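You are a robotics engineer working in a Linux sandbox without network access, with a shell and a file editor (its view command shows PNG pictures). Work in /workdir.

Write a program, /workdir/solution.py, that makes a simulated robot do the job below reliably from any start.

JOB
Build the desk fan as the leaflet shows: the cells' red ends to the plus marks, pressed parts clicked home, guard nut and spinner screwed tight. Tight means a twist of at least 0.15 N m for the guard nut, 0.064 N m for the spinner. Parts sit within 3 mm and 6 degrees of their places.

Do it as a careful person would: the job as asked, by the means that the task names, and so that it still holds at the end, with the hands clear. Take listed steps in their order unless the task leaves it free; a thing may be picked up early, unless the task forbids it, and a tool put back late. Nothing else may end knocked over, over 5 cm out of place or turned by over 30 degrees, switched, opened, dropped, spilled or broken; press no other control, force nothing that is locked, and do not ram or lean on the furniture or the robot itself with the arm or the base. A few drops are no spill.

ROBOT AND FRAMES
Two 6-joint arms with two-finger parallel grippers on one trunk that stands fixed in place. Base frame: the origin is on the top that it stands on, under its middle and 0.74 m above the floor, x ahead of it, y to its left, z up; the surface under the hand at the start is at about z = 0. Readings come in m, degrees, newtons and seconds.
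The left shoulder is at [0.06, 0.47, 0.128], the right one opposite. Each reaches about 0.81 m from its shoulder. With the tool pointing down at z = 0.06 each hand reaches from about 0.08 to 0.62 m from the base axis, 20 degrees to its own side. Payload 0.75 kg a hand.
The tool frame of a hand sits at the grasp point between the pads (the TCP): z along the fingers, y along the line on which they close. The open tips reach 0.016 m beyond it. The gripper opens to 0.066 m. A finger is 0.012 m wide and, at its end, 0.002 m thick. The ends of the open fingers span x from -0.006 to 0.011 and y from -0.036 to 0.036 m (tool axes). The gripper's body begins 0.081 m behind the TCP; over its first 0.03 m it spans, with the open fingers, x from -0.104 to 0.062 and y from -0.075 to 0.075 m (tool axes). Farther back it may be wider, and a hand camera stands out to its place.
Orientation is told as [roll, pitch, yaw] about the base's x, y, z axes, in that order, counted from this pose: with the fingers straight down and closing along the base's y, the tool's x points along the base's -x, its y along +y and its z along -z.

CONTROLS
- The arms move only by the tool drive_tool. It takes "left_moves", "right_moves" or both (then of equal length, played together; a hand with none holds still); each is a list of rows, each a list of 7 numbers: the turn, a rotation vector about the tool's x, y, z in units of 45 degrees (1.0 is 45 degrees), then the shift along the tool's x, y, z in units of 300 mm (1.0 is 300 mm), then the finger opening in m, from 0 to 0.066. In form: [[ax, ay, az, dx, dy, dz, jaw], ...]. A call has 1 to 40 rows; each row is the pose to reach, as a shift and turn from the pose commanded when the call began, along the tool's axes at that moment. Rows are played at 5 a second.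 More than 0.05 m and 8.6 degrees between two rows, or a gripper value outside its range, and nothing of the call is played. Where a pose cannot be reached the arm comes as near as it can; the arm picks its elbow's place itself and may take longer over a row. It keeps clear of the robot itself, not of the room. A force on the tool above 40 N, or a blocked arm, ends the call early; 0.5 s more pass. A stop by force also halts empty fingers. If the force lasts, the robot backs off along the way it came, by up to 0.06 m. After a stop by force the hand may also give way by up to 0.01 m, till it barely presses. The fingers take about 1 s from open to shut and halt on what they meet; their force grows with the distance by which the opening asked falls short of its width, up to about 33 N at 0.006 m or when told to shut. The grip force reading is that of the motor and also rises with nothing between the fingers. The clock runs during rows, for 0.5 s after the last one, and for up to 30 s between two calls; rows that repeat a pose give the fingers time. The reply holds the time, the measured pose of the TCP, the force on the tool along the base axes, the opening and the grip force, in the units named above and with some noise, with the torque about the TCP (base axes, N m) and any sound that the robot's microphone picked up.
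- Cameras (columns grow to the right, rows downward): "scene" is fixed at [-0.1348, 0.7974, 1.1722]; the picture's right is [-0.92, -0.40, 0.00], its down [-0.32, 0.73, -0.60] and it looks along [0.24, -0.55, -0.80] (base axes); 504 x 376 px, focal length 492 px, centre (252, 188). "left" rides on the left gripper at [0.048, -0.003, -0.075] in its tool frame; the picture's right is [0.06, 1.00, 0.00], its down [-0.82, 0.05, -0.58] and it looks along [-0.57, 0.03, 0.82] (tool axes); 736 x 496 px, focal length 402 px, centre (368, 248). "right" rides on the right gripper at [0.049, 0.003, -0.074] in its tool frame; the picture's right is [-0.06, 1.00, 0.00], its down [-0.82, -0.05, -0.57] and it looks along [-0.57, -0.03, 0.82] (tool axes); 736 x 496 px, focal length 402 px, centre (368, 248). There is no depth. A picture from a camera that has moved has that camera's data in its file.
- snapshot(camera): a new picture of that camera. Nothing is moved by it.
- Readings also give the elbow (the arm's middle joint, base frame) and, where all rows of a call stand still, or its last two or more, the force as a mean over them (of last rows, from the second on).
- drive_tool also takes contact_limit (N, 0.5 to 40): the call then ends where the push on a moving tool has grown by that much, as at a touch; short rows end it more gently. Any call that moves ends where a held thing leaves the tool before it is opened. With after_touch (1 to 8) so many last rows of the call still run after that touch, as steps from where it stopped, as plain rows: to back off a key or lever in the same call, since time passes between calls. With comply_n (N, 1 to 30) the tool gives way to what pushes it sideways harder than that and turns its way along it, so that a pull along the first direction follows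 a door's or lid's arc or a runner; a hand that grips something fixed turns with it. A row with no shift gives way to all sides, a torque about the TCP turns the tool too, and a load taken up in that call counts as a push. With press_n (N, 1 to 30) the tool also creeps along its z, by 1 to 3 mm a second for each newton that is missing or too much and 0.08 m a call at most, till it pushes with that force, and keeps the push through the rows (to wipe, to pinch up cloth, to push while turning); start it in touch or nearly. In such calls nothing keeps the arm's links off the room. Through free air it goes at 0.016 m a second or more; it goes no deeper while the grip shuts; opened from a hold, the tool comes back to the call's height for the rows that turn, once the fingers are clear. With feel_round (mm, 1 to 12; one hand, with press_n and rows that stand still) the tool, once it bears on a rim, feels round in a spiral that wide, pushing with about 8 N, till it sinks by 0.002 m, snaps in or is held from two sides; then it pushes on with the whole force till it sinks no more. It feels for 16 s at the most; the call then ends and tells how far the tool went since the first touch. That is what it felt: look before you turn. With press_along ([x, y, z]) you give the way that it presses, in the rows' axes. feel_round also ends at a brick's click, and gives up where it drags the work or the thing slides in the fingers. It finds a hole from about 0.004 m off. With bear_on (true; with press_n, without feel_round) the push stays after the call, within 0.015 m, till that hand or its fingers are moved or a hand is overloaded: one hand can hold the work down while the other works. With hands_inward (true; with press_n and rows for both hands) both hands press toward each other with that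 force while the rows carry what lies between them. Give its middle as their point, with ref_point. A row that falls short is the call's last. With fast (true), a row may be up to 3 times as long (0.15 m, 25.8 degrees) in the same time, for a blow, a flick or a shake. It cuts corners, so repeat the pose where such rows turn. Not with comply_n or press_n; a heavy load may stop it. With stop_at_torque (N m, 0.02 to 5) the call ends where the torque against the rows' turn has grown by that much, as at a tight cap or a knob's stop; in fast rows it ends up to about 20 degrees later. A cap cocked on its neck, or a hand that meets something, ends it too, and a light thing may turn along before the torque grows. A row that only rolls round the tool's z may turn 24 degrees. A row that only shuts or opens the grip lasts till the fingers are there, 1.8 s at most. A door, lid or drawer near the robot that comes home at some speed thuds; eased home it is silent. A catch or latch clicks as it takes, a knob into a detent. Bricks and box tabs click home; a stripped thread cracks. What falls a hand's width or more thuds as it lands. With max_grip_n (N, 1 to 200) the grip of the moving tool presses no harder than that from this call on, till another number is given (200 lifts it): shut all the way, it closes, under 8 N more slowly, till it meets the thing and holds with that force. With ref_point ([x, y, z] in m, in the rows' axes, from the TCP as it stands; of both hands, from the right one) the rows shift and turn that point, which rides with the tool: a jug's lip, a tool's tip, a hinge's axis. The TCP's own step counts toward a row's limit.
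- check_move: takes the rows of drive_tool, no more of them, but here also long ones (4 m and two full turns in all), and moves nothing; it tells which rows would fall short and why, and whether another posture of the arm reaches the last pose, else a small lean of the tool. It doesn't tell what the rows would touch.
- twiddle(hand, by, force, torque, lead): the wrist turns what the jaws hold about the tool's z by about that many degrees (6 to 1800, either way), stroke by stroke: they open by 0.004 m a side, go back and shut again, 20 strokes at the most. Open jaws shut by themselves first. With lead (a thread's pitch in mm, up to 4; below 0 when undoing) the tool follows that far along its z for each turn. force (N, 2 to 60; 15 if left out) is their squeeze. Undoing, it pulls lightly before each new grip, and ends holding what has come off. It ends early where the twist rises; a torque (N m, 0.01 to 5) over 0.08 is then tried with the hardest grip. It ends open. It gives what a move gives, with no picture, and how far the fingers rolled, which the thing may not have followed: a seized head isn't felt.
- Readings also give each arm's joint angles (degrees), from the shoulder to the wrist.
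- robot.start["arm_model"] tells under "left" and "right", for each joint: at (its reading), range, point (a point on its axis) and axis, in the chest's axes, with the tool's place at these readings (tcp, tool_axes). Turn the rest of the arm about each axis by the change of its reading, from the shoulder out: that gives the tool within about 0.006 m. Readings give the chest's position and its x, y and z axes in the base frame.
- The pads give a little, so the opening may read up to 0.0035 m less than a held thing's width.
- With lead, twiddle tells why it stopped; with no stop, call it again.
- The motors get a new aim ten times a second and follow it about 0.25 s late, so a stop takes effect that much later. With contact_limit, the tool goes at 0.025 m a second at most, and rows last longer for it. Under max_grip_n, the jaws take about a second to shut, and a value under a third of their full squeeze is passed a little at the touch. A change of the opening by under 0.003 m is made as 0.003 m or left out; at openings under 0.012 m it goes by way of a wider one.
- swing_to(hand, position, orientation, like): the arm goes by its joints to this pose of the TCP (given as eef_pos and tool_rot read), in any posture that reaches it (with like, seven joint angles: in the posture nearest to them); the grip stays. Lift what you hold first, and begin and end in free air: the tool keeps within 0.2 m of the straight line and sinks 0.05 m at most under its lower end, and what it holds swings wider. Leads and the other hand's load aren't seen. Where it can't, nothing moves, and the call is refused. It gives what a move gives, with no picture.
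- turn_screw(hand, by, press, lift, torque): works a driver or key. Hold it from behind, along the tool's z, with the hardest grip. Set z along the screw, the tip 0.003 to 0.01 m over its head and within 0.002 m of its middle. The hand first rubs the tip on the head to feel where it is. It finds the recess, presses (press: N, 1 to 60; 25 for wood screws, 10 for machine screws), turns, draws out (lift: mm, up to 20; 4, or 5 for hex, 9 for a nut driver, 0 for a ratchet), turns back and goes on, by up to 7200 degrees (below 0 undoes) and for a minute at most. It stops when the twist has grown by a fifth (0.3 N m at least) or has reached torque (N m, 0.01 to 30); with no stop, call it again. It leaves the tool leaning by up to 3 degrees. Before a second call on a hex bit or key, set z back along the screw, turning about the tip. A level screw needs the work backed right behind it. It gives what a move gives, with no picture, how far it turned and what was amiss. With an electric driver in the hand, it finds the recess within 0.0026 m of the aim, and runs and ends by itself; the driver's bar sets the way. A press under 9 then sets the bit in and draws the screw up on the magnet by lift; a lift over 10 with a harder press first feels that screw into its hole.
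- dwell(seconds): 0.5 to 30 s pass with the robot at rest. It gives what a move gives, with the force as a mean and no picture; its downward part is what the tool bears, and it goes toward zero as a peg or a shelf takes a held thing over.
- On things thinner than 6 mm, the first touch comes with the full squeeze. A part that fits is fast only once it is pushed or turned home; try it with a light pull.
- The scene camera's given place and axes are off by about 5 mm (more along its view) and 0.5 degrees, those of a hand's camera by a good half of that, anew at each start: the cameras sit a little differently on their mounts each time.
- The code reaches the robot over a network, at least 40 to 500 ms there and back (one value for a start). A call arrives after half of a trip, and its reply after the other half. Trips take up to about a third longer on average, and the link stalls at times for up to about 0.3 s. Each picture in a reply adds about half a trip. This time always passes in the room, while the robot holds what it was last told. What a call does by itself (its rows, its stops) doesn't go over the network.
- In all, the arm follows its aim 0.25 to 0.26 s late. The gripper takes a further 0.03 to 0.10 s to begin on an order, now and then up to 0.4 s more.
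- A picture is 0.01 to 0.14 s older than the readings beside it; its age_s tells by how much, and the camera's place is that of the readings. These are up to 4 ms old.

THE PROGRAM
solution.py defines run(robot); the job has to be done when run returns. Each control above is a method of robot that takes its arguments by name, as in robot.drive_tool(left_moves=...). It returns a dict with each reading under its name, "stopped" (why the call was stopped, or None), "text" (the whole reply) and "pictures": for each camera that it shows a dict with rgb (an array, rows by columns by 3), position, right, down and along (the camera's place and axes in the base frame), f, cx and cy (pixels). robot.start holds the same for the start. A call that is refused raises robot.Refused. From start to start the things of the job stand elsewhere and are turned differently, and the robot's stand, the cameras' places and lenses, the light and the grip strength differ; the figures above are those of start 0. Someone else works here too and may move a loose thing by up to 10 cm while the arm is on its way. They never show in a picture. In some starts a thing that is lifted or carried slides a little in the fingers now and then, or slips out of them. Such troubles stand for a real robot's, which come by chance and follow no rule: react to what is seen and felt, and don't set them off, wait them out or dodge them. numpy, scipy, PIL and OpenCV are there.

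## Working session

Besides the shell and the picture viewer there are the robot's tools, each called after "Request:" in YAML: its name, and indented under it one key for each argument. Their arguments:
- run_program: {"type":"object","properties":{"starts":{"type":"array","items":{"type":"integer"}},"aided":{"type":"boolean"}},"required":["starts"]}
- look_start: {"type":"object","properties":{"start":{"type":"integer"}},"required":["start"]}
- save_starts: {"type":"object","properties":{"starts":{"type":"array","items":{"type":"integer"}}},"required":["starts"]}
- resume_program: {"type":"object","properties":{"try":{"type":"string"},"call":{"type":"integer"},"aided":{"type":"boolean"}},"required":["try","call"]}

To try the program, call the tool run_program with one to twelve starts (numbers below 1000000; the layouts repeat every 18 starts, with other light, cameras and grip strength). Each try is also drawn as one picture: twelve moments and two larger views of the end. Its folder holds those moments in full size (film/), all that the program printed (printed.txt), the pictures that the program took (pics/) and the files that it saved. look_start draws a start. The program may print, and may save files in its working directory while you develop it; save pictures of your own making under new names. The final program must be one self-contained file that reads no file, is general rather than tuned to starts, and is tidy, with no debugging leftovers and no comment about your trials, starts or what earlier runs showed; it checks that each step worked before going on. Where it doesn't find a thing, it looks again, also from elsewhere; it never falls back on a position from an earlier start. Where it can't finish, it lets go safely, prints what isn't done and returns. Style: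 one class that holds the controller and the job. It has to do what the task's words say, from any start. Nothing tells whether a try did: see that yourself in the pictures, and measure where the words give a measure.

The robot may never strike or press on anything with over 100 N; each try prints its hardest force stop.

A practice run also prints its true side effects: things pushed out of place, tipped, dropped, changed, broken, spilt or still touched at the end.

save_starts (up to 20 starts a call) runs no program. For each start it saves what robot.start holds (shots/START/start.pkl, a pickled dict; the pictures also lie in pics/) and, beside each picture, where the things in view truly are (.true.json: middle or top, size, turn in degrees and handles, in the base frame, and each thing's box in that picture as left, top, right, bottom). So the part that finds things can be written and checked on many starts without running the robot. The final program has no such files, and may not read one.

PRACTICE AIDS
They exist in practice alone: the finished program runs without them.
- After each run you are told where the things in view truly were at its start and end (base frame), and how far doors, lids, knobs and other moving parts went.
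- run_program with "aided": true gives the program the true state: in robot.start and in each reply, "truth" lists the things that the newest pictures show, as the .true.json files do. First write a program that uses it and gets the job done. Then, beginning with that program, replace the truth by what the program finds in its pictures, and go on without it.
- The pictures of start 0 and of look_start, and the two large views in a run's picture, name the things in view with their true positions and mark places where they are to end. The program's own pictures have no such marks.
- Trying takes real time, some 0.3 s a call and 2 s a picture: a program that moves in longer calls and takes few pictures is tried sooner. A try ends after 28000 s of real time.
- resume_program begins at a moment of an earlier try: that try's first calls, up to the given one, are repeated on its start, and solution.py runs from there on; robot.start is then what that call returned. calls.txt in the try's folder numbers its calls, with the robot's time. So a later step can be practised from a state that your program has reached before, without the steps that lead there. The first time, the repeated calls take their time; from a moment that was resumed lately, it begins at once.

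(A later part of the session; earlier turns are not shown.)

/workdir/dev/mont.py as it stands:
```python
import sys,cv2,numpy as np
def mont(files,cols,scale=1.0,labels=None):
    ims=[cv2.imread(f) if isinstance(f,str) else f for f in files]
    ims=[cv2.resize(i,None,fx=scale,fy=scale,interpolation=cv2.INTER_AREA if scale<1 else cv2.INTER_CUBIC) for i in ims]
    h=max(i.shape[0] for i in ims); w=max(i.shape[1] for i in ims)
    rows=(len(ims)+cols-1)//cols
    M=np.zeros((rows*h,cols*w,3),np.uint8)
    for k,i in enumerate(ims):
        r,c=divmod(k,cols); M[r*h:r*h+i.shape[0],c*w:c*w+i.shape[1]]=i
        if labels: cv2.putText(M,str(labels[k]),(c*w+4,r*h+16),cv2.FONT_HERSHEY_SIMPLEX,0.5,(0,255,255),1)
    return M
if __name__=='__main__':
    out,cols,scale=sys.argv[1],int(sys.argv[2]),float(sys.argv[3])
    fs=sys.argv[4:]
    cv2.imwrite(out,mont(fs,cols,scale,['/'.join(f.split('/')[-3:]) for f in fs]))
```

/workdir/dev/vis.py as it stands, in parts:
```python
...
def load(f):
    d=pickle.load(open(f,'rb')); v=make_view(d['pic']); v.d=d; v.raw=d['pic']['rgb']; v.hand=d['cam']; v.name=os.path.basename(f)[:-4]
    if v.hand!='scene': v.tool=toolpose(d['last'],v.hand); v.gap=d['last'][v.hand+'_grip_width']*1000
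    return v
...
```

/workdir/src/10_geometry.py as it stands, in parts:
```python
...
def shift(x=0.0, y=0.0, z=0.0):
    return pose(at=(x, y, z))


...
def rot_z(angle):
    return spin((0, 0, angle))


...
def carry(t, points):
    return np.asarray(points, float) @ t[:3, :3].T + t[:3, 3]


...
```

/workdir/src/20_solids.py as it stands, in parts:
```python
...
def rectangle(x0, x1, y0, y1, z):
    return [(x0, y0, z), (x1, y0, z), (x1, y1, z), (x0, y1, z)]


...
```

```bash
cd /workdir; cat dev/probe_lib.py dev/models.py dev/pfit.py dev/vis.py
```

```text
import time, pickle, numpy as np, cv2
from scipy.spatial.transform import Rotation as Rot
R0=np.diag([-1.,1.,-1.])
def rpy2R(r): return Rot.from_euler('xyz',r,degrees=True).as_matrix()@R0
def rz(a): return Rot.from_euler('z',a,degrees=True).as_matrix()
def ry(a): return Rot.from_euler('y',a,degrees=True).as_matrix()
SH={'left':np.array([.06,.47,.128]),'right':np.array([.06,-.47,.128])}
L1,L2,L3,OFF=0.30585,0.3,0.1998,11.22
def fk(h,q):
    A=rz(q[0]); p=SH[h]+A@ry(q[1]+OFF)@[0,0,L1]; B=A@ry(q[1]+q[2]); p=p+B@[0,0,L2]
    R=B@rz(q[3])@ry(q[4])@rz(q[5]); return p+R[:,2]*L3,R
def ik(h,p,R):
    w=np.array(p)-R[:,2]*L3-SH[h]; az=np.degrees(np.arctan2(w[1],w[0])); r=np.hypot(w[0],w[1]); d=np.linalg.norm(w)
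    c=(d*d-L1*L1-L2*L2)/(2*L1*L2)
    if abs(c)>1: return None
    e=np.arccos(c); a=np.arctan2(r,w[2])-np.arctan2(L2*np.sin(e),L1+L2*np.cos(e))
    q1=np.degrees(a)-OFF; q2=np.degrees(e)+OFF
    M=(rz(az)@ry(q1+q2)).T@R
    return np.r_[az,q1,q2,Rot.from_matrix(M).as_euler('ZYZ',degrees=True)]
LO=np.array([-175,-104,15,-175,-105,-173]); HI=np.array([175,70,178,175,125,173])
def ok(h,p,R):
    q=ik(h,p,R); return q is not None and (q>LO).all() and (q<HI).all() and abs(q[3])<80 and q[4]>12
class P:
    def __init__(s,robot):
        s.r=robot; s.last=robot.start; s.n=0; s.log=[]; s.verbose=True
        s.cmd={h:s.pose(h) for h in('left','right')}; s.jaw={h:min(0.066,s.last[h+'_grip_width']) for h in('left','right')}
    def pose(s,h): return np.array(s.last[h+'_eef_pos']),rpy2R(s.last[h+'_tool_rot'])
    def play(s,h,poses,**kw):
        while poses:
            part,poses=poses[:40],poses[40:]
            p0,Rc=s.cmd[h]
            rows=[[float(x) for x in list(np.degrees(Rot.from_matrix(Rc.T@R).as_rotvec())/45)+list(Rc.T@(p-p0)/0.3)+[s.jaw[h]]] for p,R in part]
            s.last=s.r.drive_tool(**{h+'_moves':rows},**kw)
            s.cmd[h]=part[-1]
            s.log.append(dict(h=h,cmd=part,kw=kw,jaw=s.jaw[h],read={k:v for k,v in s.last.items() if k not in('pictures','truth')}))
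        pm,Rm=s.pose(h); p,R=s.cmd[h]
        if s.verbose or s.last['stopped']: print(h,'t%.1f'%s.last['clock'],'at',np.round(pm*1000,1),'err',np.round((pm-p)*1000,1),np.round(np.degrees(Rot.from_matrix(Rm@R.T).as_rotvec()),1),'F',s.last[h+'_ft_force'],'w',s.last[h+'_grip_width'],s.last[h+'_finger_force'],s.last['stopped'],'|',s.last['text'].split('clock:')[0].strip())
        return s.last
    def go(s,h,p=None,R=None,jaw=None,step=0.03,hold=1,**kw):
        p0,Rc=s.cmd[h]
        p=p0 if p is None else np.array(p,float); R=Rc if R is None else R
        if jaw is not None: s.jaw[h]=jaw
        w=Rot.from_matrix(Rc.T@R).as_rotvec()
        n=int(max(1,np.ceil(np.linalg.norm(p-p0)/step),np.ceil(np.degrees(np.linalg.norm(w))/8)))
        return s.play(h,[(p0+(p-p0)*k/n,Rc@Rot.from_rotvec(w*k/n).as_matrix()) for k in list(range(1,n+1))+[n]*hold],**kw)
    def goj(s,h,p,R,lift=0.0,jaw=None):
        """joint-space path with a lift in the middle"""
        if jaw is not None: s.jaw[h]=jaw
        q0=ik(h,*s.cmd[h]); q1=ik(h,p,R); T=np.linspace(0,1,200); ps=[]
        for t in T:
            pp,RR=fk(h,q0+(q1-q0)*t); up=np.array([0,0,lift*min(1,5*t,5*(1-t))])
            for f in(1,.7,.4,0):
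                if ik(h,pp+up*f,RR) is not None: break
            ps.append((pp+up*f,RR))
        out=[];l=s.cmd[h]
        for k,(pp,RR) in enumerate(ps):
            if k==199 or np.linalg.norm(pp-l[0])>0.03 or np.degrees(Rot.from_matrix(l[1].T@RR).magnitude())>6.3: out.append((pp,RR)); l=(pp,RR)
        return s.play(h,out+[out[-1]])
    def snap(s,c,name,**extra):
        r=s.r.snapshot(camera=c); p=dict(r['pictures'][c])
        rd={k:v for k,v in r.items() if k!='pictures'}
        pickle.dump(dict(pic=p,read=rd,last={k:v for k,v in s.last.items() if k!='pictures'},cam=c,**extra),open(name+'.pkl','wb'))
        cv2.imwrite(name+'.png',p['rgb'][...,::-1])
        return r
    def save(s): pickle.dump(s.log,open('log.pkl','wb'))
from pfit import *
def rr(a,b,r,z,n=6):
    return [(sx*(a-r+r*np.cos(t)),sy*(b-r+r*np.sin(t)),z) for sx in(1,-1) for sy in(1,-1) for t in np.linspace(0,np.pi/2,n)]
def fingers(gap):
    out=[]
    for s in(1,-1):
        y=lambda a,b:sorted((s*(gap/2+a),s*(gap/2+b)))
        out.append(solid(rectangle(-5,5,*y(0,1.8),16)+rectangle(-26,17.5,*y(5.9,27),-44),DARK))
        out.append(solid(rectangle(-26,17,*y(5,26),-33)+rectangle(-28,28,*y(5,26),-44)+rectangle(-28,28,*y(5,26),-75),DARK,seen=False))
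    return shape(*out)
CAM={('4','left'):(44,-3,-74),('4','right'):(44,3,-74)}
def darkmask(v):
    im=cv2.GaussianBlur(v.image,(0,0),1.5); m=((im.max(2)<75)&(im[...,1]-im[...,0]<16)).astype(np.uint8)
    m[:140]=0
    n,l=cv2.connectedComponents(cv2.morphologyEx(m,cv2.MORPH_OPEN,np.ones((5,5))))
    keep=np.isin(l,[k for k in set(l[200:,0])|set(l[200:,-1])|set(l[-1]) if k])
    v.mask=cv2.dilate(keep.astype(np.uint8),np.ones((9,9)))
PF=dict(top=18,r=12,bx=38,by0=-57.3,by1=-2.7,fl=3,sy=34,sx=16.2,sw=12.2,st=34,ix=11.2,iy=7.2,ch=1.2,px=48,py=54,pr=3,pz=30,cr=4.3,cz=21,mx0=2,mx1=21,my=7,cy=14,cc=-30,nx0=-20,nx1=-9,ny=1)
def foot(P):
    p=SimpleNamespace(**P)
    plate=solid(rr(62,68,p.r,0)+rr(62,68,p.r,p.top),hides=False)
    walls=[box(*b,0,p.top,seen=False) for b in((-62,-p.bx,-58,58),(p.bx,62,-58,58),(-52,52,-68,p.by0),(-52,52,p.by1,68))]
    marks=[outline(rectangle(a,b,p.cc+s*p.cy-w,p.cc+s*p.cy+w,p.fl)) for s in(1,-1) for a,b,w in((p.mx0,p.mx1,p.my),(p.nx0,p.nx1,p.ny))]
    sock=shape(box(-p.sx,p.sx,-p.sw,p.sw,p.top,p.st,hides=False),opening(-p.ix,p.ix,-p.iy,p.iy,p.st-p.ch,90,50),
        *[box(*b,p.top,p.st-1,seen=False) for b in((-p.sx,-p.ix,-p.sw,p.sw),(p.ix,p.sx,-p.sw,p.sw),(-p.sx,p.sx,-p.sw,-p.iy),(-p.sx,p.sx,p.iy,p.sw))])
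    pin=lathe([(0,p.top),(p.cr,p.top),(p.cr,p.cz),(p.pr,p.cz),(p.pr,p.pz),(0,p.pz)],ANY)
    return shape(plate,*walls,opening(-p.bx,p.bx,p.by0,p.by1,p.top),*marks,placed(sock,shift(0,p.sy)),placed(pin,shift(p.px,p.py)))
def settle(v,b,reach=60):
    px,sc=best_shift(v,b,[],reach); aim(v,carry(b.pose,(0,0,10)),px)
    return fit([(v,b)],[tie(None,v,v.read,[10]*3+[3]*3)],reaches=(16,10,6,3))[0]
PF.update(top=17.5,r=10.27,bx=37.82,by0=-57.28,by1=-2.57,fl=6.6,sy=32.98,sx=16.22,sw=12.24,st=31.38,ix=11.16,iy=7.19,ch=1.52,px=47.92,py=53.96,pr=2.78,pz=26.54,cr=4.11,cz=17.73,mx0=2.61,mx1=21.33,my=6.88,cy=13.48,cc=-29.93,nx0=-17.93,nx1=-6.93,ny=1.05)
PY=dict(tx=11,ty=7,z0=12,z1=20,L=35,W=11,xi=27,zs=44,sl=4.2,zt=57,zr=59,yr=7,zc=56)
def yoke(P):
    p=SimpleNamespace(**P)
    prong=solid([(x,y,z) for x in(p.xi,p.L) for y,z in((p.sl,p.zs),(p.W,p.zs),(p.W,p.zt),(p.yr,p.zr),(p.sl,p.zc))])
    prong.edges=prong.edges[np.abs(prong.edges[:,2]-p.zs)>0.01]
    prong2=solid([(x,-y,z) for x in(p.xi,p.L) for y,z in((p.sl,p.zs),(p.W,p.zs),(p.W,p.zt),(p.yr,p.zr),(p.sl,p.zc))])
    prong2.edges=prong2.edges[np.abs(prong2.edges[:,2]-p.zs)>0.01]
    arm=box(p.xi,p.L,-p.W,p.W,p.z1,p.zs); e=arm.edges
    arm.edges=e[((np.abs(e[:,2]-p.zs)>0.01)|(np.abs(e[:,1])<p.sl))&((e[:,2]>p.z1+.01)|(e[:,0]<p.xi+.01))]
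    bar=box(-p.L,p.L,-p.W,p.W,p.z0,p.z1); e=bar.edges; bar.edges=e[(e[:,2]<p.z1-.01)|(np.abs(e[:,0])<p.xi)]
    return shape(box(-p.tx,p.tx,-p.ty,p.ty,0,p.z0),bar,repeated(shape(arm,prong,prong2),2))
PP=dict(r0=22,z0=4,R=26,H=42,c=1,L=37,tw=4,tz0=19,tz1=27,bx=11,by=14,bz=45,nr=10,nz=56,nc=1,sr=2.5,sz=88)
def pod(P):
    p=SimpleNamespace(**P)
    return shape(lathe([(0,0),(p.r0,0),(p.R,p.z0),(p.R,p.H-p.c),(p.R-p.c,p.H),(0,p.H)]),repeated(box(p.R-.5,p.L,-p.tw,p.tw,p.tz0,p.tz1),2),
        box(-p.bx,p.bx,-p.by,p.by,p.H,p.bz),lathe([(0,p.bz),(p.nr,p.bz),(p.nr,p.nz-p.nc),(p.nr-p.nc,p.nz),(0,p.nz)]),lathe([(0,p.nz),(p.sr,p.nz),(p.sr,p.sz-1),(p.sr-1,p.sz),(0,p.sz)],ANY))
PB=dict(R=66,Ri=63,z0=12,z1=32,hr=24,hz=3,hx=11.2,hy=14.2,L=85,ew=9,e0=28,e1=32,px=76,cr=3.5,cz=36,pr=2.5,pz=45)
def back(P):
    p=SimpleNamespace(**P)
    ear=box(p.R-.5,p.L,-p.ew,p.ew,p.e0,p.e1); ear.edges=ear.edges[ear.edges[:,0]>p.R]
    pin=placed(lathe([(0,p.e1),(p.cr,p.e1),(p.cr,p.cz),(p.pr,p.cz),(p.pr,p.pz),(0,p.pz)]),shift(p.px))
    return shape(lathe([(p.Ri,p.z1-1),(p.Ri,p.z0),(p.R,p.z0),(p.R,p.z1),(p.Ri,p.z1),(p.Ri,p.z0+1)]),lathe([(15,0),(p.hr,0),(p.hr,p.hz),(15,p.hz)]),opening(-p.hx,p.hx,-p.hy,p.hy,p.hz),repeated(shape(ear,pin),2))
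PG=dict(R=66,Ri=63,z1=10,hr=19,h0=28,hz=35,px=76,er=9.5,ei=4,ez=4,pr=4.5,pz=42)
def front(P):
    p=SimpleNamespace(**P)
    ear=placed(lathe([(p.ei,p.ez-1),(p.ei,0),(p.er,0),(p.er,p.ez),(p.ei,p.ez),(p.ei,1)]),shift(p.px))
    return shape(lathe([(p.Ri,p.z1-1),(p.Ri,0),(p.R,0),(p.R,p.z1),(p.Ri,p.z1),(p.Ri,1)]),lathe([(0,p.h0),(p.hr,p.h0),(p.hr,p.hz),(0,p.hz)]),lathe([(0,p.hz),(p.pr,p.hz),(p.pr,p.pz),(0,p.pz)]),repeated(ear,2))
def puck(colour):
    def f(P):
        p=SimpleNamespace(**P); i=P.get('ri',0)
        return lathe([(i,p.H-1)]*(i>0)+[(i,0),(p.R-p.c0,0),(p.R,p.c0),(p.R,p.H-p.c),(p.R-p.c,p.H),(i,p.H)]+[(i,1)]*(i>0),colour)
    return f
PL=dict(a=40,b=29.5,z0=6,H=19,c=.7,ia=37,ib=27)
def lid(P):
    p=SimpleNamespace(**P)
    return shape(solid(rectangle(-p.a,p.a,-p.b,p.b,p.z0)+rectangle(-p.a,p.a,-p.b,p.b,p.H-p.c)+rectangle(-p.a+p.c,p.a-p.c,-p.b+p.c,p.b-p.c,p.H)))
PC=dict(R=9.1,L=32.5,z=23.5,c=.6,L2=32)
def cell(P):
    p=SimpleNamespace(**P)
    a=lathe([(0,-p.L),(p.R-p.c,-p.L),(p.R,-p.L+p.c),(p.R,p.z)],BLUE); b=lathe([(p.R,p.z),(p.R,p.L2-p.c),(p.R-p.c,p.L2),(0,p.L2)],RED)
    ring=lathe([(p.R,p.z-1),(p.R,p.z),(p.R,p.z+1)],ANY,False); ring.edges[:,12]=1; ring.limbs=ring.limbs[:0]
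    return shape(a,b,ring)
from vis import *
from scipy.spatial import cKDTree
def all_rows(sh,eye): return np.vstack([sh.edges,limb_samples(sh.limbs,eye)])
def feat(r): 
    return np.c_[r[:,:3],4*(r[:,6:9]+r[:,9:12]),4*np.abs(r[:,3:6]),3*np.abs(r[:,6:9]-r[:,9:12]),10*r[:,13]]
def pfit(pairs,ties,P,names,others=lambda v:[],reaches=(4,3,2,2),most=900,sig=1.0,extra=None,verbose=True):
    """bodies have .make(P)->shape. names: params to fit."""
    nodes=[n for p in pairs for n in p]+[n for t in ties for n in(t.first,t.second) if n is not None]
    free=list({id(n):n for n in nodes if n.free}.values())
    slot={id(n):slice(6*k,6*k+6) for k,n in enumerate(free)}; N=6*len(free); P0=dict(P)
    bodies=list({id(b):b for _,b in pairs}.values())
    for reach in reaches:
        makers={b.make for b in bodies}
        base={m:m(P) for m in makers}
        pert={m:[m({**P,n:P[n]+0.1}) for n in names] for m in makers}
        for b in bodies: b.shape=base[b.make]
        found=[]
        for v,b in pairs:
            s=measure(v,b,[bb for vv,bb in pairs if vv is v]+others(v),reach,most)
            if s is None: continue
            eye=carry(inverse(b.pose),v.pose[:3,3]); r0=all_rows(b.shape,eye)[s.index]; s.D=np.zeros((len(names),len(r0),3))
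            for k,sh in enumerate(pert[b.make]):
                if sh.edges.shape==b.shape.edges.shape and np.array_equal(sh.edges,b.shape.edges) and np.array_equal(sh.limbs,b.shape.limbs): continue
                r1=all_rows(sh,eye); j=cKDTree(feat(r1)).query(feat(r0))[1]
                d=r1[j,:3]-r0[:,:3]; t=unit(r0[:,3:6]+r1[j,3:6]*np.sign((r0[:,3:6]*r1[j,3:6]).sum(1))[:,None]); d-=t*(d*t).sum(1)[:,None]
                d[np.linalg.norm(d,axis=1)>0.35]=0
                s.D[k]=d/0.1
            found.append(s)
        for blur in np.maximum(reach*np.array([.6,.45,.3,.25,.2]),0.6):
            M=1e-4*np.eye(N+len(names)); V=np.zeros(N+len(names))
            for s in found:
                g,w=misfit(s,blur); sc=np.sqrt(w)/(1+1.5*blur); jb,jc=sensitivities(s)
                cols=[];idx=[]
                for node,j in((s.body,jb),(s.view,jc)):
                    if id(node) in slot: cols.append(j); idx+=list(range(slot[id(node)].start,slot[id(node)].stop))
                cols.append(np.einsum('kni,ni->nk',s.D,jb[:,:3])); idx+=list(range(N,N+len(names)))
                J=np.hstack(cols)*sc[:,None]; M[np.ix_(idx,idx)]+=J.T@J; V[idx]+=J.T@(g*sc)
            for t in ties:
                between=(t.second.pose if t.first is None else inverse(t.first.pose)@t.second.pose)@t.about
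                g=-twist_of(inverse(t.expected@t.about)@between)/t.sigmas; cols=[];idx=[]
                for node,j in((t.second,adjoint(inverse(t.about))),(t.first,-adjoint(inverse(between)))):
                    if id(node) in slot: cols.append(j/t.sigmas[:,None]); idx+=list(range(slot[id(node)].start,slot[id(node)].stop))
                if cols: J=np.hstack(cols); M[np.ix_(idx,idx)]+=J.T@J; V[idx]+=J.T@g
            for k,n in enumerate(names): M[N+k,N+k]+=1/sig**2; V[N+k]+=(P0[n]-P[n])/sig**2
            d=np.linalg.solve(M,V)
            for n in free: n.pose=n.pose@from_twist(d[slot[id(n)]])
            for k,n in enumerate(names): P[n]+=d[N+k]
            for s in found: s.points=s.points+np.einsum('kni,k->ni',s.D,d[N:])
    for b in bodies: b.shape=b.make(P)
    C=np.sqrt(np.diag(np.linalg.inv(M)))[N:]
    if verbose:
        print(', '.join(f'{n}={P[n]:.2f}'+(f'(±{c:.1f})' if c>0.15 else '') for n,c in zip(names,C)))
        print('share',np.round([quality(s).share for s in found],2),'rms',np.round(np.sqrt(np.mean(np.concatenate([misfit(s,1)[0][misfit(s,1)[1]>.3]**2 for s in found]))),2))
    return found
def mbody(make,P,t,free=True):
    b=body(make(P),t,free); b.make=make; return b
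def nominal_mount(start,h):
    return inverse(toolpose(start,h))@make_view(start['pictures'][h]).read
import sys,pickle,glob,os,time
sys.path.insert(0,'/workdir/dev')
from mont import mont
for _f in sorted(glob.glob('/workdir/src/[1-5]*.py')): exec(compile(open(_f).read(),_f,'exec'))
np.set_printoptions(suppress=True,linewidth=200,precision=2)
TD=np.diag([-1.,1,-1,1])
def toolpose(r,h): return pose(Rotation.from_euler('xyz',r[h+'_tool_rot'],degrees=True).as_matrix(),1000*np.array(r[h+'_eef_pos']))@TD
def load(f):
    d=pickle.load(open(f,'rb')); v=make_view(d['pic']); v.d=d; v.raw=d['pic']['rgb']; v.hand=d['cam']; v.name=os.path.basename(f)[:-4]
    if v.hand!='scene': v.tool=toolpose(d['last'],v.hand); v.gap=d['last'][v.hand+'_grip_width']*1000
    return v
def tpose(t,z=0): return shift(t['centre'][0]*1000,t['centre'][1]*1000,z)@rot_z(t['yaw'])
def draw(v,bodies,others=(),scale=2,crop=None,gamma=0.8,most=1500,img=None):
    im=(255*((v.raw if img is None else img)[...,::-1]/255.)**gamma).astype(np.uint8)
    S=[measure(v,b,list(bodies)+list(others),3,most) for b in bodies]
    S=[s for s in S if s is not None]
    if crop=='auto' and S:
        P=np.vstack([s.pixels for s in S]); lo=np.maximum(P.min(0)-12,0).astype(int); hi=(P.max(0)+12).astype(int); crop=(lo[0],lo[1],hi[0],hi[1])
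    if crop is None or crop=='auto': crop=(0,0,im.shape[1],im.shape[0])
    im=im[crop[1]:crop[3],crop[0]:crop[2]]
    if scale>20: scale=scale/max(im.shape[:2])
    im=cv2.resize(im,None,fx=scale,fy=scale,interpolation=cv2.INTER_CUBIC)
    for s in S:
        g,w=misfit(s,1.0)
        for p,ww in zip(s.pixels,w):
            q=((p-crop[:2]+0.5)*scale-0.5)*16
            cv2.circle(im,(int(q[0]),int(q[1])),14,(255,0,255) if ww>0.3 else (0,220,255),-1,cv2.LINE_AA,4)
    return im
def aim(v,point,px):
    """turn the camera about the wrist-ish centre so that point shifts by px"""
    a=unit(carry(inverse(v.pose),point)); b=unit(np.r_[(project(v,point)+px-v.centre)/v.focal,1])
    v.pose=v.pose@spin(np.degrees(np.cross(b,a)))
def ortho(v,T,z,x0,x1,y0,y1,res=8):
    X,Y=np.meshgrid(np.arange(x0,x1,1/res),np.arange(y1,y0,-1/res))
    px=project(v,carry(T,np.dstack([X,Y,0*X+z]))).astype(np.float32)
    im=cv2.remap(np.ascontiguousarray(v.raw[...,::-1]),px,None,cv2.INTER_CUBIC)
    return grid(im,x0,x1,y0,y1,res)
def grid(im,x0,x1,y0,y1,res):
    im=(255*(im/255.)**0.85).astype(np.uint8); o=im.copy()
    for x in range(int(np.ceil(x0/10))*10,int(x1)+1,10):
        c=int(round((x-x0)*res)); cv2.line(o,(c,0),(c,9999),(0,255,255),1); cv2.putText(im,str(x),(c+2,12),0,0.4,(0,0,255)); cv2.putText(o,str(x),(c+2,12),0,0.4,(0,0,255))
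    for y in range(int(np.ceil(y0/10))*10,int(y1)+1,10):
        c=int(round((y1-y)*res)); cv2.line(o,(0,c),(9999,c),(0,255,255),1); cv2.putText(im,str(y),(2,c-2),0,0.4,(0,0,255)); cv2.putText(o,str(y),(2,c-2),0,0.4,(0,0,255))
    return cv2.addWeighted(im,0.65,o,0.35,0)
```

```bash
cd /workdir; cat solution.py; cat dev/t5.py dev/t6.py dev/t3.py dev/t7.py; ls start0/pics pics | head -40; ls runs/003_start4 | head -100; cat shots/0/pics/000_scene.true.json | head -c 3000
```

```text
import time, pickle, numpy as np, cv2
from scipy.spatial.transform import Rotation as Rot
R0=np.diag([-1.,1.,-1.])
def rpy2R(r): return Rot.from_euler('xyz',r,degrees=True).as_matrix()@R0
def rz(a): return Rot.from_euler('z',a,degrees=True).as_matrix()
def ry(a): return Rot.from_euler('y',a,degrees=True).as_matrix()
SH={'left':np.array([.06,.47,.128]),'right':np.array([.06,-.47,.128])}
L1,L2,L3,OFF=0.30585,0.3,0.1998,11.22
def fk(h,q):
    A=rz(q[0]); p=SH[h]+A@ry(q[1]+OFF)@[0,0,L1]; B=A@ry(q[1]+q[2]); p=p+B@[0,0,L2]
    R=B@rz(q[3])@ry(q[4])@rz(q[5]); return p+R[:,2]*L3,R
def ik(h,p,R):
    w=np.array(p)-R[:,2]*L3-SH[h]; az=np.degrees(np.arctan2(w[1],w[0])); r=np.hypot(w[0],w[1]); d=np.linalg.norm(w)
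    c=(d*d-L1*L1-L2*L2)/(2*L1*L2)
    if abs(c)>1: return None
    e=np.arccos(c); a=np.arctan2(r,w[2])-np.arctan2(L2*np.sin(e),L1+L2*np.cos(e))
    q1=np.degrees(a)-OFF; q2=np.degrees(e)+OFF
    M=(rz(az)@ry(q1+q2)).T@R
    return np.r_[az,q1,q2,Rot.from_matrix(M).as_euler('ZYZ',degrees=True)]
LO=np.array([-175,-104,15,-175,-105,-173]); HI=np.array([175,70,178,175,125,173])
def ok(h,p,R):
    q=ik(h,p,R); return q is not None and (q>LO).all() and (q<HI).all() and abs(q[3])<80 and q[4]>12
class P:
    def __init__(s,robot):
        s.r=robot; s.last=robot.start; s.n=0; s.log=[]; s.verbose=True
        s.cmd={h:s.pose(h) for h in('left','right')}; s.jaw={h:min(0.066,s.last[h+'_grip_width']) for h in('left','right')}
    def pose(s,h): return np.array(s.last[h+'_eef_pos']),rpy2R(s.last[h+'_tool_rot'])
    def play(s,h,poses,**kw):
        while poses:
            part,poses=poses[:40],poses[40:]
            p0,Rc=s.cmd[h]
            rows=[[float(x) for x in list(np.degrees(Rot.from_matrix(Rc.T@R).as_rotvec())/45)+list(Rc.T@(p-p0)/0.3)+[s.jaw[h]]] for p,R in part]
            s.last=s.r.drive_tool(**{h+'_moves':rows},**kw)
            s.cmd[h]=part[-1]
            s.log.append(dict(h=h,cmd=part,kw=kw,jaw=s.jaw[h],read={k:v for k,v in s.last.items() if k not in('pictures','truth')}))
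        pm,Rm=s.pose(h); p,R=s.cmd[h]
        if s.verbose or s.last['stopped']: print(h,'t%.1f'%s.last['clock'],'at',np.round(pm*1000,1),'err',np.round((pm-p)*1000,1),np.round(np.degrees(Rot.from_matrix(Rm@R.T).as_rotvec()),1),'F',s.last[h+'_ft_force'],'w',s.last[h+'_grip_width'],s.last[h+'_finger_force'],s.last['stopped'],'|',s.last['text'].split('clock:')[0].strip())
        return s.last
    def go(s,h,p=None,R=None,jaw=None,step=0.03,hold=1,**kw):
        p0,Rc=s.cmd[h]
        p=p0 if p is None else np.array(p,float); R=Rc if R is None else R
        if jaw is not None: s.jaw[h]=jaw
        w=Rot.from_matrix(Rc.T@R).as_rotvec()
        n=int(max(1,np.ceil(np.linalg.norm(p-p0)/step),np.ceil(np.degrees(np.linalg.norm(w))/8)))
        return s.play(h,[(p0+(p-p0)*k/n,Rc@Rot.from_rotvec(w*k/n).as_matrix()) for k in list(range(1,n+1))+[n]*hold],**kw)
    def goj(s,h,p,R,lift=0.0,jaw=None):
        """joint-space path with a lift in the middle"""
        if jaw is not None: s.jaw[h]=jaw
        q0=ik(h,*s.cmd[h]); q1=ik(h,p,R); T=np.linspace(0,1,200); ps=[]
        for t in T:
            pp,RR=fk(h,q0+(q1-q0)*t); up=np.array([0,0,lift*min(1,5*t,5*(1-t))])
            for f in(1,.7,.4,0):
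                if ik(h,pp+up*f,RR) is not None: break
            ps.append((pp+up*f,RR))
        out=[];l=s.cmd[h]
        for k,(pp,RR) in enumerate(ps):
            if k==199 or np.linalg.norm(pp-l[0])>0.03 or np.degrees(Rot.from_matrix(l[1].T@RR).magnitude())>6.3: out.append((pp,RR)); l=(pp,RR)
        return s.play(h,out+[out[-1]])
    def snap(s,c,name,**extra):
        r=s.r.snapshot(camera=c); p=dict(r['pictures'][c])
        rd={k:v for k,v in r.items() if k!='pictures'}
        pickle.dump(dict(pic=p,read=rd,last={k:v for k,v in s.last.items() if k!='pictures'},cam=c,**extra),open(name+'.pkl','wb'))
        cv2.imwrite(name+'.png',p['rgb'][...,::-1])
        return r
    def save(s): pickle.dump(s.log,open('log.pkl','wb'))
def run(robot):
    s=P(robot); s.verbose=False
    T={t['name']:t for t in robot.start['truth']}
    home={'left':np.array([0.25,0.45,0.25]),'right':np.array([0.25,-0.45,0.25])}
    for h in home: s.goj(h,home[h],rpy2R([0,0,0]))
    rng=np.random.default_rng(0)
    def views(h,n,vs):
        t=T[n]; n=n.replace(' ','_'); c=np.array(t['centre']); top=t['foot_top_z'][1]
        az=np.degrees(np.arctan2(*(c-SH[h])[1::-1])); k=0
        for pitch,dy,d,up in vs:
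            R=rz(az+dy)@ry(pitch)@R0
            look=R@np.array([-.57,0,.82]); upv=-R@np.array([-.82,0,-.57])
            for tr in range(30):
                cam=np.array([c[0],c[1],top*0.7])-look*d-upv*d*up
                p=cam-R@np.array([.048,0,-.075])
                if p[2]>max(top+0.035,0.065): break
                d+=0.005
            if not ok(h,p,R) or np.hypot(*(p-SH[h])[:2])<0.2: continue
            body=[p+R@np.array([x,y,z]) for x in(-.104,.062) for y in(-.075,.075) for z in(-.081,-.13)]
            if any(b[2]<0.10 or (b[0]>0.47+0.7*b[2] and abs(b[1]-0.05)<0.26) or np.hypot(b[0],b[1])<0.09 for b in body): continue
            s.goj(h,p,R,lift=0.03 if k else 0.08); s.go(h,hold=2)
            s.snap(h,f'{n}_{h}_{k}',thing=t); k+=1
        print(n,h,k)
        p,R=s.cmd[h]
        if ok(h,p+[0,0,.08],R): s.go(h,p+[0,0,.08])
        s.goj(h,home[h],rpy2R([0,0,0]))
    for h in ('left','right'):
        views(h,'weighted foot',[(rng.uniform(-35,30),rng.uniform(-150,150),rng.uniform(.15,.3),rng.uniform(0,.25)) for i in range(26)])
    if 'speed knob' in T: views('left','speed knob',[(p,d,.115,.1) for p,d in [(0,-90),(0,0),(0,90),(30,0),(-30,60),(-30,0),(-30,-60)]])
    for h in home:
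        s.goj(h,home[h]+[0.1,0,-0.1],rpy2R([0,0,0]))
        for g in (66,50,35,20,10):
            s.go(h,jaw=g/1000,hold=5); s.snap(h,f'fing_{h}_{g}')
        s.go(h,jaw=0.066,hold=5); s.goj(h,home[h],rpy2R([0,0,0]))
    s.goj('right',[0.25,-0.06,0.16],rz(60)@R0,jaw=0.04)
    R=rz(-75)@ry(-45)@R0
    s.goj('left',np.array([0.25,-0.06,0.17])-(R@np.array([-.57,0,.82]))*0.24-R@np.array([.048,0,-.075]),R)
    for y in (105,60,15,-30,-75):
        s.goj('right',[0.25,-0.06,0.16],rz(y)@R0); s.snap('left',f'grip_{y}')
    s.save()
from models import *
import probe_lib as pl
from scipy.optimize import least_squares
PF.update(top=17.5,r=10.27,bx=37.82,by0=-57.28,by1=-2.57,fl=6.6,sy=32.98,sx=16.22,sw=12.24,st=31.38,ix=11.16,iy=7.19,ch=1.52,px=47.92,py=53.96,pr=2.78,pz=26.54,cr=4.11,cz=17.73,mx0=2.61,mx1=21.33,my=6.88,cy=13.48,cc=-29.93,nx0=-17.93,nx1=-6.93,ny=1.05)
out={}
for run,pat in(('005_start2','weighted_foot_*'),('005_start3','weighted_foot_*'),('003_start4','weighted_foot_*'),('004_start4','a0*')):
  for f in sorted(glob.glob(f'../runs/{run}/{pat}.pkl')):
    v=load(f); darkmask(v); t=v.d.get('thing',dict(centre=[.329,.073],yaw=83)); b=mbody(foot,PF,tpose(t,0.5),False); q=settle(v,b)
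    if q.share>0.7: out.setdefault((run,v.hand),[]).append((v.name,v.read,v.pose,v.tool,np.sqrt(np.diag(v.doubt)),v.d['last'][v.hand+'_ft_force'],v.d.get('cmd')))
pickle.dump(out,open('calib.pkl','wb'))
for h in('left','right'):
    A=np.array([twist_of(inverse(x[3])@x[1]) for k,l in out.items() if k[1]==h for x in l]); print(h,np.median(A,0),A.std(0))
from models import *
import probe_lib as pl
from scipy.optimize import least_squares
out=pickle.load(open('calib.pkl','rb'))
def FK(h,q): p,R=pl.fk(h,q); return pose(R,p*1000)
def IK(h,T): return pl.ik(h,T[:3,3]/1000,T[:3,:3])
for key,L in out.items():
    h=key[1]; M=from_twist(np.median([twist_of(inverse(x[3])@x[1]) for k,l in out.items() if k[1]==h for x in l],0))
    if key[0][:3]=='004':
        M=M@from_twist([0.5,3,1,0,0,0])@shift(0,0,0)
        for x in L[::3][:20]+L[60:]:
            Tt=x[2]@inverse(M); Tr=x[1]@inverse(M); A=rot_z(-55)[:3,:3]
            print(x[0],np.round(A.T@(Tr[:3,3]-[319,88,90]),1),'true-read',np.round(A.T@(Tt[:3,3]-Tr[:3,3]),1),np.round(A.T@turn_of(Tt@inverse(Tr)),2),np.round(A.T@x[5]))
        continue
    Q=[IK(h,x[1]@inverse(M)) for x in L]
    def res(p,full=False):
        r=[]
        for x,q in zip(L,Q):
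            g=np.array([0,np.sin(np.radians(q[1]+11))*p[16],np.sin(np.radians(q[1]+q[2]))*p[17],0,np.sin(np.radians(q[1]+q[2]+q[4]))*p[18],0])
            C=FK(h,q+p[:6]+g)@M@from_twist(p[6:12]); c0=np.array([242,50,0.])
            T=shift(*(p[12:15]+c0))@rot_z(p[15])@shift(*-c0)@x[2]
            r.append(np.r_[C[:3,3]-T[:3,3],turn_of(C@inverse(T))*3])
        if full: return np.array(r)
        return np.r_[np.ravel(r),p[:6]/3,p[6:9]/4,p[9:12]/.4,p[12:15]/.4,p[15]/.3,p[16:]/1]
    s=least_squares(res,np.zeros(19),loss='soft_l1'); r=res(s.x,True); r[:,3:]/=3
    print(key,len(L),'dq',s.x[:6],'mount',s.x[6:12],'foot',s.x[12:16],'sag',s.x[16:],'rms',r.std(0))
    if key[0]=='005_start3' and h=='right':
        for q,e,x in zip(Q,r,L): print('   ',np.round(q),e,x[4][:3])
from pfit import *
for i in (0,1,2,3,4):
    s=pickle.load(open(f'../shots/{i}/start.pkl','rb'))
    print([twist_of(nominal_mount(s,h)) for h in('left','right')])
P=dict(tw=5,tt=1.5,xa=-20,xb=20,yi=3.5,yo=16,y0=0.0)
def finger(P,s):
    y=lambda a,b:sorted((s*a,s*b))
    f=solid(rectangle(-P['tw'],P['tw'],*y(P['y0'],P['tt']),16)+rectangle(P['xa'],P['xb'],*y(P['yi'],P['yo']),-30),DARK)
    e=f.edges; f.edges=e[(e[:,2]>-20)]; f.edges[:,12]=0
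    return f
mk={s:(lambda P,s=s:finger(P,s)) for s in(1,-1)}
pairs=[];ties=[];groups=[]
for st in(2,3):
    S=pickle.load(open(f'../shots/{st}/start.pkl','rb'))
    for h in('left','right'):
        M=nominal_mount(S,h); first=None
        for g in(66,50,35,20):
            v=load(f'../runs/005_start{st}/fing_{h}_{g}.pkl'); v.pose=M.copy(); v.nom=M
            bs=[mbody(mk[s],P,shift(0,s*v.gap/2,0),False) for s in(1,-1)]
            if first is None:
                first=v; groups.append(v); ties.append(tie(None,v,M,[4,4,4,.3,.3,.3]))
                px,sc=best_shift(v,bs[0],[],30); px2,_=best_shift(v,bs[1],[],30); 
                v.pose=v.pose@shift(*(-(px+px2)/2/4))
            else: v.pose=first.pose.copy(); ties.append(tie(first,v,np.eye(4),[.005]*6))
            v.bs=bs; pairs+=[(v,b) for b in bs]
pfit(pairs,ties,P,list(P),reaches=(20,16,12,8,5,3,2,2),sig=3)
for v in groups: print(v.name,twist_of(inverse(v.nom)@v.pose),v.pose[:3,3])
cv2.imwrite('m1.png',mont([draw(v,v.bs,scale=1,crop=(0,130,736,430),gamma=.6) for v,b in pairs[0:8:2]],2))
from models import *
ims=[]
for name,mk,P,ks in(('yoke',yoke,PY,(0,8,9)),('motor_pod',pod,PP,(2,8,10)),('back_guard',back,PB,(0,8,9)),('front_guard',front,PG,(2,9,8))):
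    pairs=[];ties=[]
    for f in sorted(glob.glob(f'../runs/003_start4/{name}_[0-9]*.pkl'),key=lambda f:int(f.split('_')[-1][:-4])):
        v=load(f); darkmask(v); t=v.d['thing']
        if name=='front_guard': t=dict(centre=[.409,-.145],yaw=-88) if 0 else t
        b=mbody(mk,P,tpose(t),False); q=settle(v,b,70)
        pairs.append((v,b)); ties.append(tie(None,v,v.read,[6]*3+[3]*3))
    print(name); pfit(pairs,ties,P,list(P),reaches=(12,10,8,6,5,4,3,3,2,2),sig=1.5)
    print(np.array([turn_of(inverse(v.read)@v.pose) for v,b in pairs]).T)
    ims+=[draw(pairs[k][0],[pairs[k][1]],scale=520,crop='auto',most=700) for k in ks]
cv2.imwrite('m1.png',mont(ims[:6],3)); cv2.imwrite('m2.png',mont(ims[6:],3))
pics:

start0/pics:
000_left.json
000_left.png
000_right.json
000_right.png
000_scene.json
000_scene.png
back_guard_0.pkl
back_guard_0.png
back_guard_1.pkl
back_guard_1.png
back_guard_10.pkl
back_guard_10.png
back_guard_2.pkl
back_guard_2.png
back_guard_3.pkl
back_guard_3.png
back_guard_4.pkl
back_guard_4.png
back_guard_5.pkl
back_guard_5.png
back_guard_6.pkl
back_guard_6.png
back_guard_7.pkl
back_guard_7.png
back_guard_8.pkl
back_guard_8.png
back_guard_9.pkl
back_guard_9.png
battery_lid_0.pkl
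battery_lid_0.png
battery_lid_1.pkl
battery_lid_1.png
battery_lid_2.pkl
battery_lid_2.png
battery_lid_3.pkl
battery_lid_3.png
battery_lid_4.pkl
battery_lid_4.png
battery_lid_5.pkl
battery_lid_5.png
battery_lid_6.pkl
battery_lid_6.png
battery_lid_7.pkl
battery_lid_7.png
battery_lid_8.pkl
battery_lid_8.png
calls.txt
centre_cap_0.pkl
centre_cap_0.png
centre_cap_1.pkl
centre_cap_1.png
centre_cap_2.pkl
centre_cap_2.png
centre_cap_3.pkl
centre_cap_3.png
film
film.png
front_guard_0.pkl
front_guard_0.png
front_guard_1.pkl
front_guard_1.png
front_guard_10.pkl
front_guard_10.png
front_guard_2.pkl
front_guard_2.png
front_guard_3.pkl
front_guard_3.png
front_guard_4.pkl
front_guard_4.png
front_guard_5.pkl
front_guard_5.png
front_guard_6.pkl
front_guard_6.png
front_guard_7.pkl
front_guard_7.png
front_guard_8.pkl
front_guard_8.png
front_guard_9.pkl
front_guard_9.png
guard_nut_0.pkl
guard_nut_0.png
guard_nut_1.pkl
guard_nut_1.png
guard_nut_2.pkl
guard_nut_2.png
guard_nut_3.pkl
guard_nut_3.png
guard_nut_4.pkl
guard_nut_4.png
guard_nut_5.pkl
guard_nut_5.png
guard_nut_6.pkl
guard_nut_6.png
guard_nut_7.pkl
guard_nut_7.png
guard_nut_8.pkl
guard_nut_8.png
log.pkl
long_cell_0.pkl
long_cell_0.png
long_cell_1.pkl
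long_cell_1.png
long_cell_2.pkl
long_cell_2.png
long_cell_3.pkl
long_cell_3.png
{"time_s": 0.0, "things": [{"name": "weighted foot", "centre": [0.365, 0.078, 0.017], "size": [0.124, 0.136, 0.034], "yaw": -88.0, "tilt": 0, "foot_top_z": [0.0, 0.034], "box": [165, 171, 224, 210]}, {"name": "back guard", "centre": [0.401, 0.257, 0.022], "size": [0.17, 0.132, 0.045], "yaw": -91.0, "tilt": 0, "foot_top_z": [0.0, 0.045], "box": [127, 210, 177, 261]}, {"name": "three-blade propeller", "centre": [0.319, 0.436, 0.01], "size": [0.109, 0.104, 0.02], "yaw": 154.0, "tilt": 0, "foot_top_z": [0.0, 0.02], "box": [121, 288, 165, 329]}, {"name": "front guard", "centre": [0.393, -0.105, 0.021], "size": [0.171, 0.132, 0.042], "yaw": -86.0, "tilt": 0, "foot_top_z": [0.0, 0.042], "box": [206, 131, 236, 167]}, {"name": "long cell", "centre": [0.202, 0.291, 0.009], "size": [0.065, 0.018, 0.018], "yaw": 166.0, "tilt": 0, "foot_top_z": [0.0, 0.018], "box": [201, 266, 209, 277]}, {"name": "long cell", "centre": [0.135, 0.03, 0.009], "size": [0.065, 0.018, 0.018], "yaw": 43.0, "tilt": 0, "foot_top_z": [0.0, 0.018], "box": [263, 202, 286, 214]}, {"name": "battery lid", "centre": [0.15, 0.124, 0.009], "size": [0.08, 0.059, 0.019], "yaw": 155.0, "tilt": 0, "foot_top_z": [0.0, 0.019], "box": [239, 216, 274, 248]}, {"name": "speed knob", "centre": [0.216, 0.339, 0.007], "size": [0.022, 0.022, 0.014], "yaw": 164.0, "tilt": 0, "foot_top_z": [0.0, 0.014], "box": [195, 284, 204, 294]}, {"name": "yoke", "centre": [0.155, -0.051, 0.029], "size": [0.07, 0.022, 0.059], "yaw": -52.0, "tilt": 0, "foot_top_z": [0.0, 0.059], "box": [272, 165, 286, 194]}, {"name": "motor pod", "centre": [0.209, -0.362, 0.044], "size": [0.074, 0.052, 0.088], "yaw": 18.0, "tilt": 0, "foot_top_z": [0.0, 0.088], "box": [287, 94, 310, 119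]}, {"name": "guard nut", "centre": [0.131, -0.199, 0.006], "size": [0.038, 0.038, 0.011], "yaw": -144.0, "tilt": 0, "foot_top_z": [0.0, 0.011], "box": [297, 148, 309, 160]}, {"name": "spinner", "centre": [0.121, -0.275, 0.008], "size": [0.022, 0.022, 0.016], "yaw": 92.0, "tilt": 0, "foot_top_z": [0.0, 0.016], "box": [311, 134, 318, 142]}, {"name": "rim clip", "centre": [0.465, 0.015, 0.007], "size": [0.015, 0.015, 0.014], "yaw": 144.0, "tilt": 0, "foot_top_z": [0.0, 0.014]}, {"name": "centre cap", "centre": [0.42, -0.284, 0.005], "size": [0.038, 0.038, 0.01], "yaw": 126.0, "tilt": 0, "foot_top_z": [0.0, 0.01], "box": [225, 106, 237, 116]}, {"name": "long cell rest", "centre": [0.275, 0.205, 0.004], "size": [0.057, 0.08, 0.008], "yaw": -90.0, "tilt": 0, "foot_top_z": [0.0, 0.008]}, {"name": "yoke rest", "centre": [0.275, -0.065, 0.006], "size": [0.048, 0.04, 0.012], "yaw": -90.0, "tilt": 0, "foot_top_z": [0.0, 0.012], "box": [234, 164, 252, 179]}]}
```

View /workdir/start0/pics/000_scene.png

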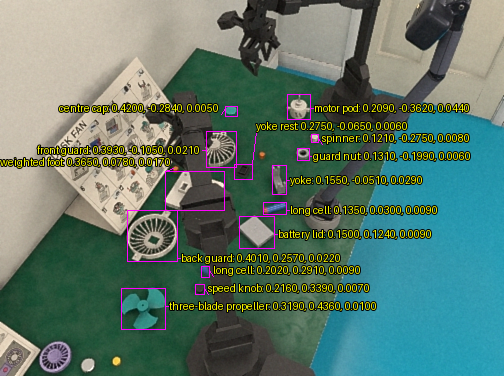

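```bash
cd /workdir/dev; cat > lay.py <<'EOF'
from vis import *
import json
def truth(i):
    out=[]
    for j in [i]+[k for k in (18,19,21,25,32,36,39,43,50,118,1003,5007) if k%18==i]:
      for c in('scene','left','right'):
        for t in json.load(open(f'../shots/{j}/pics/000_{c}.true.json'))['things']:
            if not any(o['name']==t['name'] and np.hypot(o['centre'][0]-t['centre'][0],o['centre'][1]-t['centre'][1])<0.01 for o in out): out.append(t)
    return out
if __name__=='__main__':
    ims=[]
    for i in range(18):
        s=0.42; im=np.full((int(760*s),int(1150*s),3),255,np.uint8)
        P=lambda x,y:(int((600-y)*s),int((720-x)*s))
        for y,c in((470,(0,0,200)),(-470,(200,0,0))):
            cv2.circle(im,P(60,y),int(100*s),(0,0,0),1); cv2.circle(im,P(60,y),int(590*s),c,1);cv2.circle(im,P(60,y),int(530*s),c,1)
        cv2.circle(im,P(0,0),int(48*s),(0,0,0),-1)
        T=truth(i)
        for t in T:
            c=np.array(t['centre'])*1000; a,b=np.array(t['size'][:2])*500
            pts=carry(shift(c[0],c[1])@rot_z(t['yaw']),rectangle(-a,a,-b,b,0))
            col={'weighted foot':(0,0,0),'rim clip':(0,128,255),'long cell':(255,0,0)}.get(t['name'],(0,140,0))
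            if 'rest' in t['name']: col=(160,160,160)
            cv2.polylines(im,[np.array([P(*p[:2]) for p in pts])],True,col,1)
            ab={'weighted foot':'F','back guard':'B','front guard':'G','three-blade propeller':'Pr','long cell':'','battery lid':'L','speed knob':'k','yoke':'Y','motor pod':'Po','guard nut':'n','spinner':'s','centre cap':'c'}.get(t['name'],'')
            cv2.putText(im,ab,P(c[0]-8,c[1]+10),0,0.4,(0,0,200))
            if t['name']=='weighted foot':
                q=carry(shift(c[0],c[1])@rot_z(t['yaw']),[(0,33,0),(48,54,0)]); cv2.circle(im,P(*q[0,:2]),3,(0,0,255),-1); cv2.circle(im,P(*q[1,:2]),2,(0,0,0),-1)
                print(i,len(T),'axis',q[0,:2].round(),'yaw',t['yaw'],'dist L,R',np.hypot(q[0,0]-60,q[0,1]-470).round(),np.hypot(q[0,0]-60,q[0,1]+470).round())
        cv2.putText(im,str(i),(5,20),0,0.7,(0,0,0),2); ims.append(im)
    cv2.imwrite('m1.png',mont(ims[:9],3)); cv2.imwrite('m2.png',mont(ims[9:],3))
EOF
python lay.py
```

```text
0 18 axis [398.  79.] yaw -88.0 dist L,R 517.0 645.0
1 17 axis [398.  82.] yaw -87.0 dist L,R 515.0 647.0
2 16 axis [213.  38.] yaw 66.0 dist L,R 458.0 531.0
3 17 axis [215.  50.] yaw 125.0 dist L,R 448.0 543.0
4 16 axis [296.  77.] yaw 83.0 dist L,R 459.0 596.0
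5 16 axis [147. 104.] yaw 6.0 dist L,R 376.0 580.0
6 16 axis [340.  21.] yaw -97.0 dist L,R 529.0 565.0
7 18 axis [306.  86.] yaw 80.0 dist L,R 456.0 608.0
8 16 axis [375. 109.] yaw -4.0 dist L,R 479.0 659.0
9 16 axis [398.  21.] yaw -98.0 dist L,R 561.0 596.0
10 16 axis [467.  88.] yaw -80.0 dist L,R 559.0 691.0
11 16 axis [417.  11.] yaw -90.0 dist L,R 581.0 599.0
12 16 axis [425.  69.] yaw -88.0 dist L,R 542.0 651.0
13 17 axis [436.  23.] yaw -98.0 dist L,R 584.0 620.0
14 16 axis [307.  86.] yaw -83.0 dist L,R 456.0 608.0
15 16 axis [328. -20.] yaw -174.0 dist L,R 559.0 524.0
16 16 axis [477.   0.] yaw -93.0 dist L,R 628.0 628.0
17 16 axis [367. 103.] yaw -4.0 dist L,R 479.0 650.0
```

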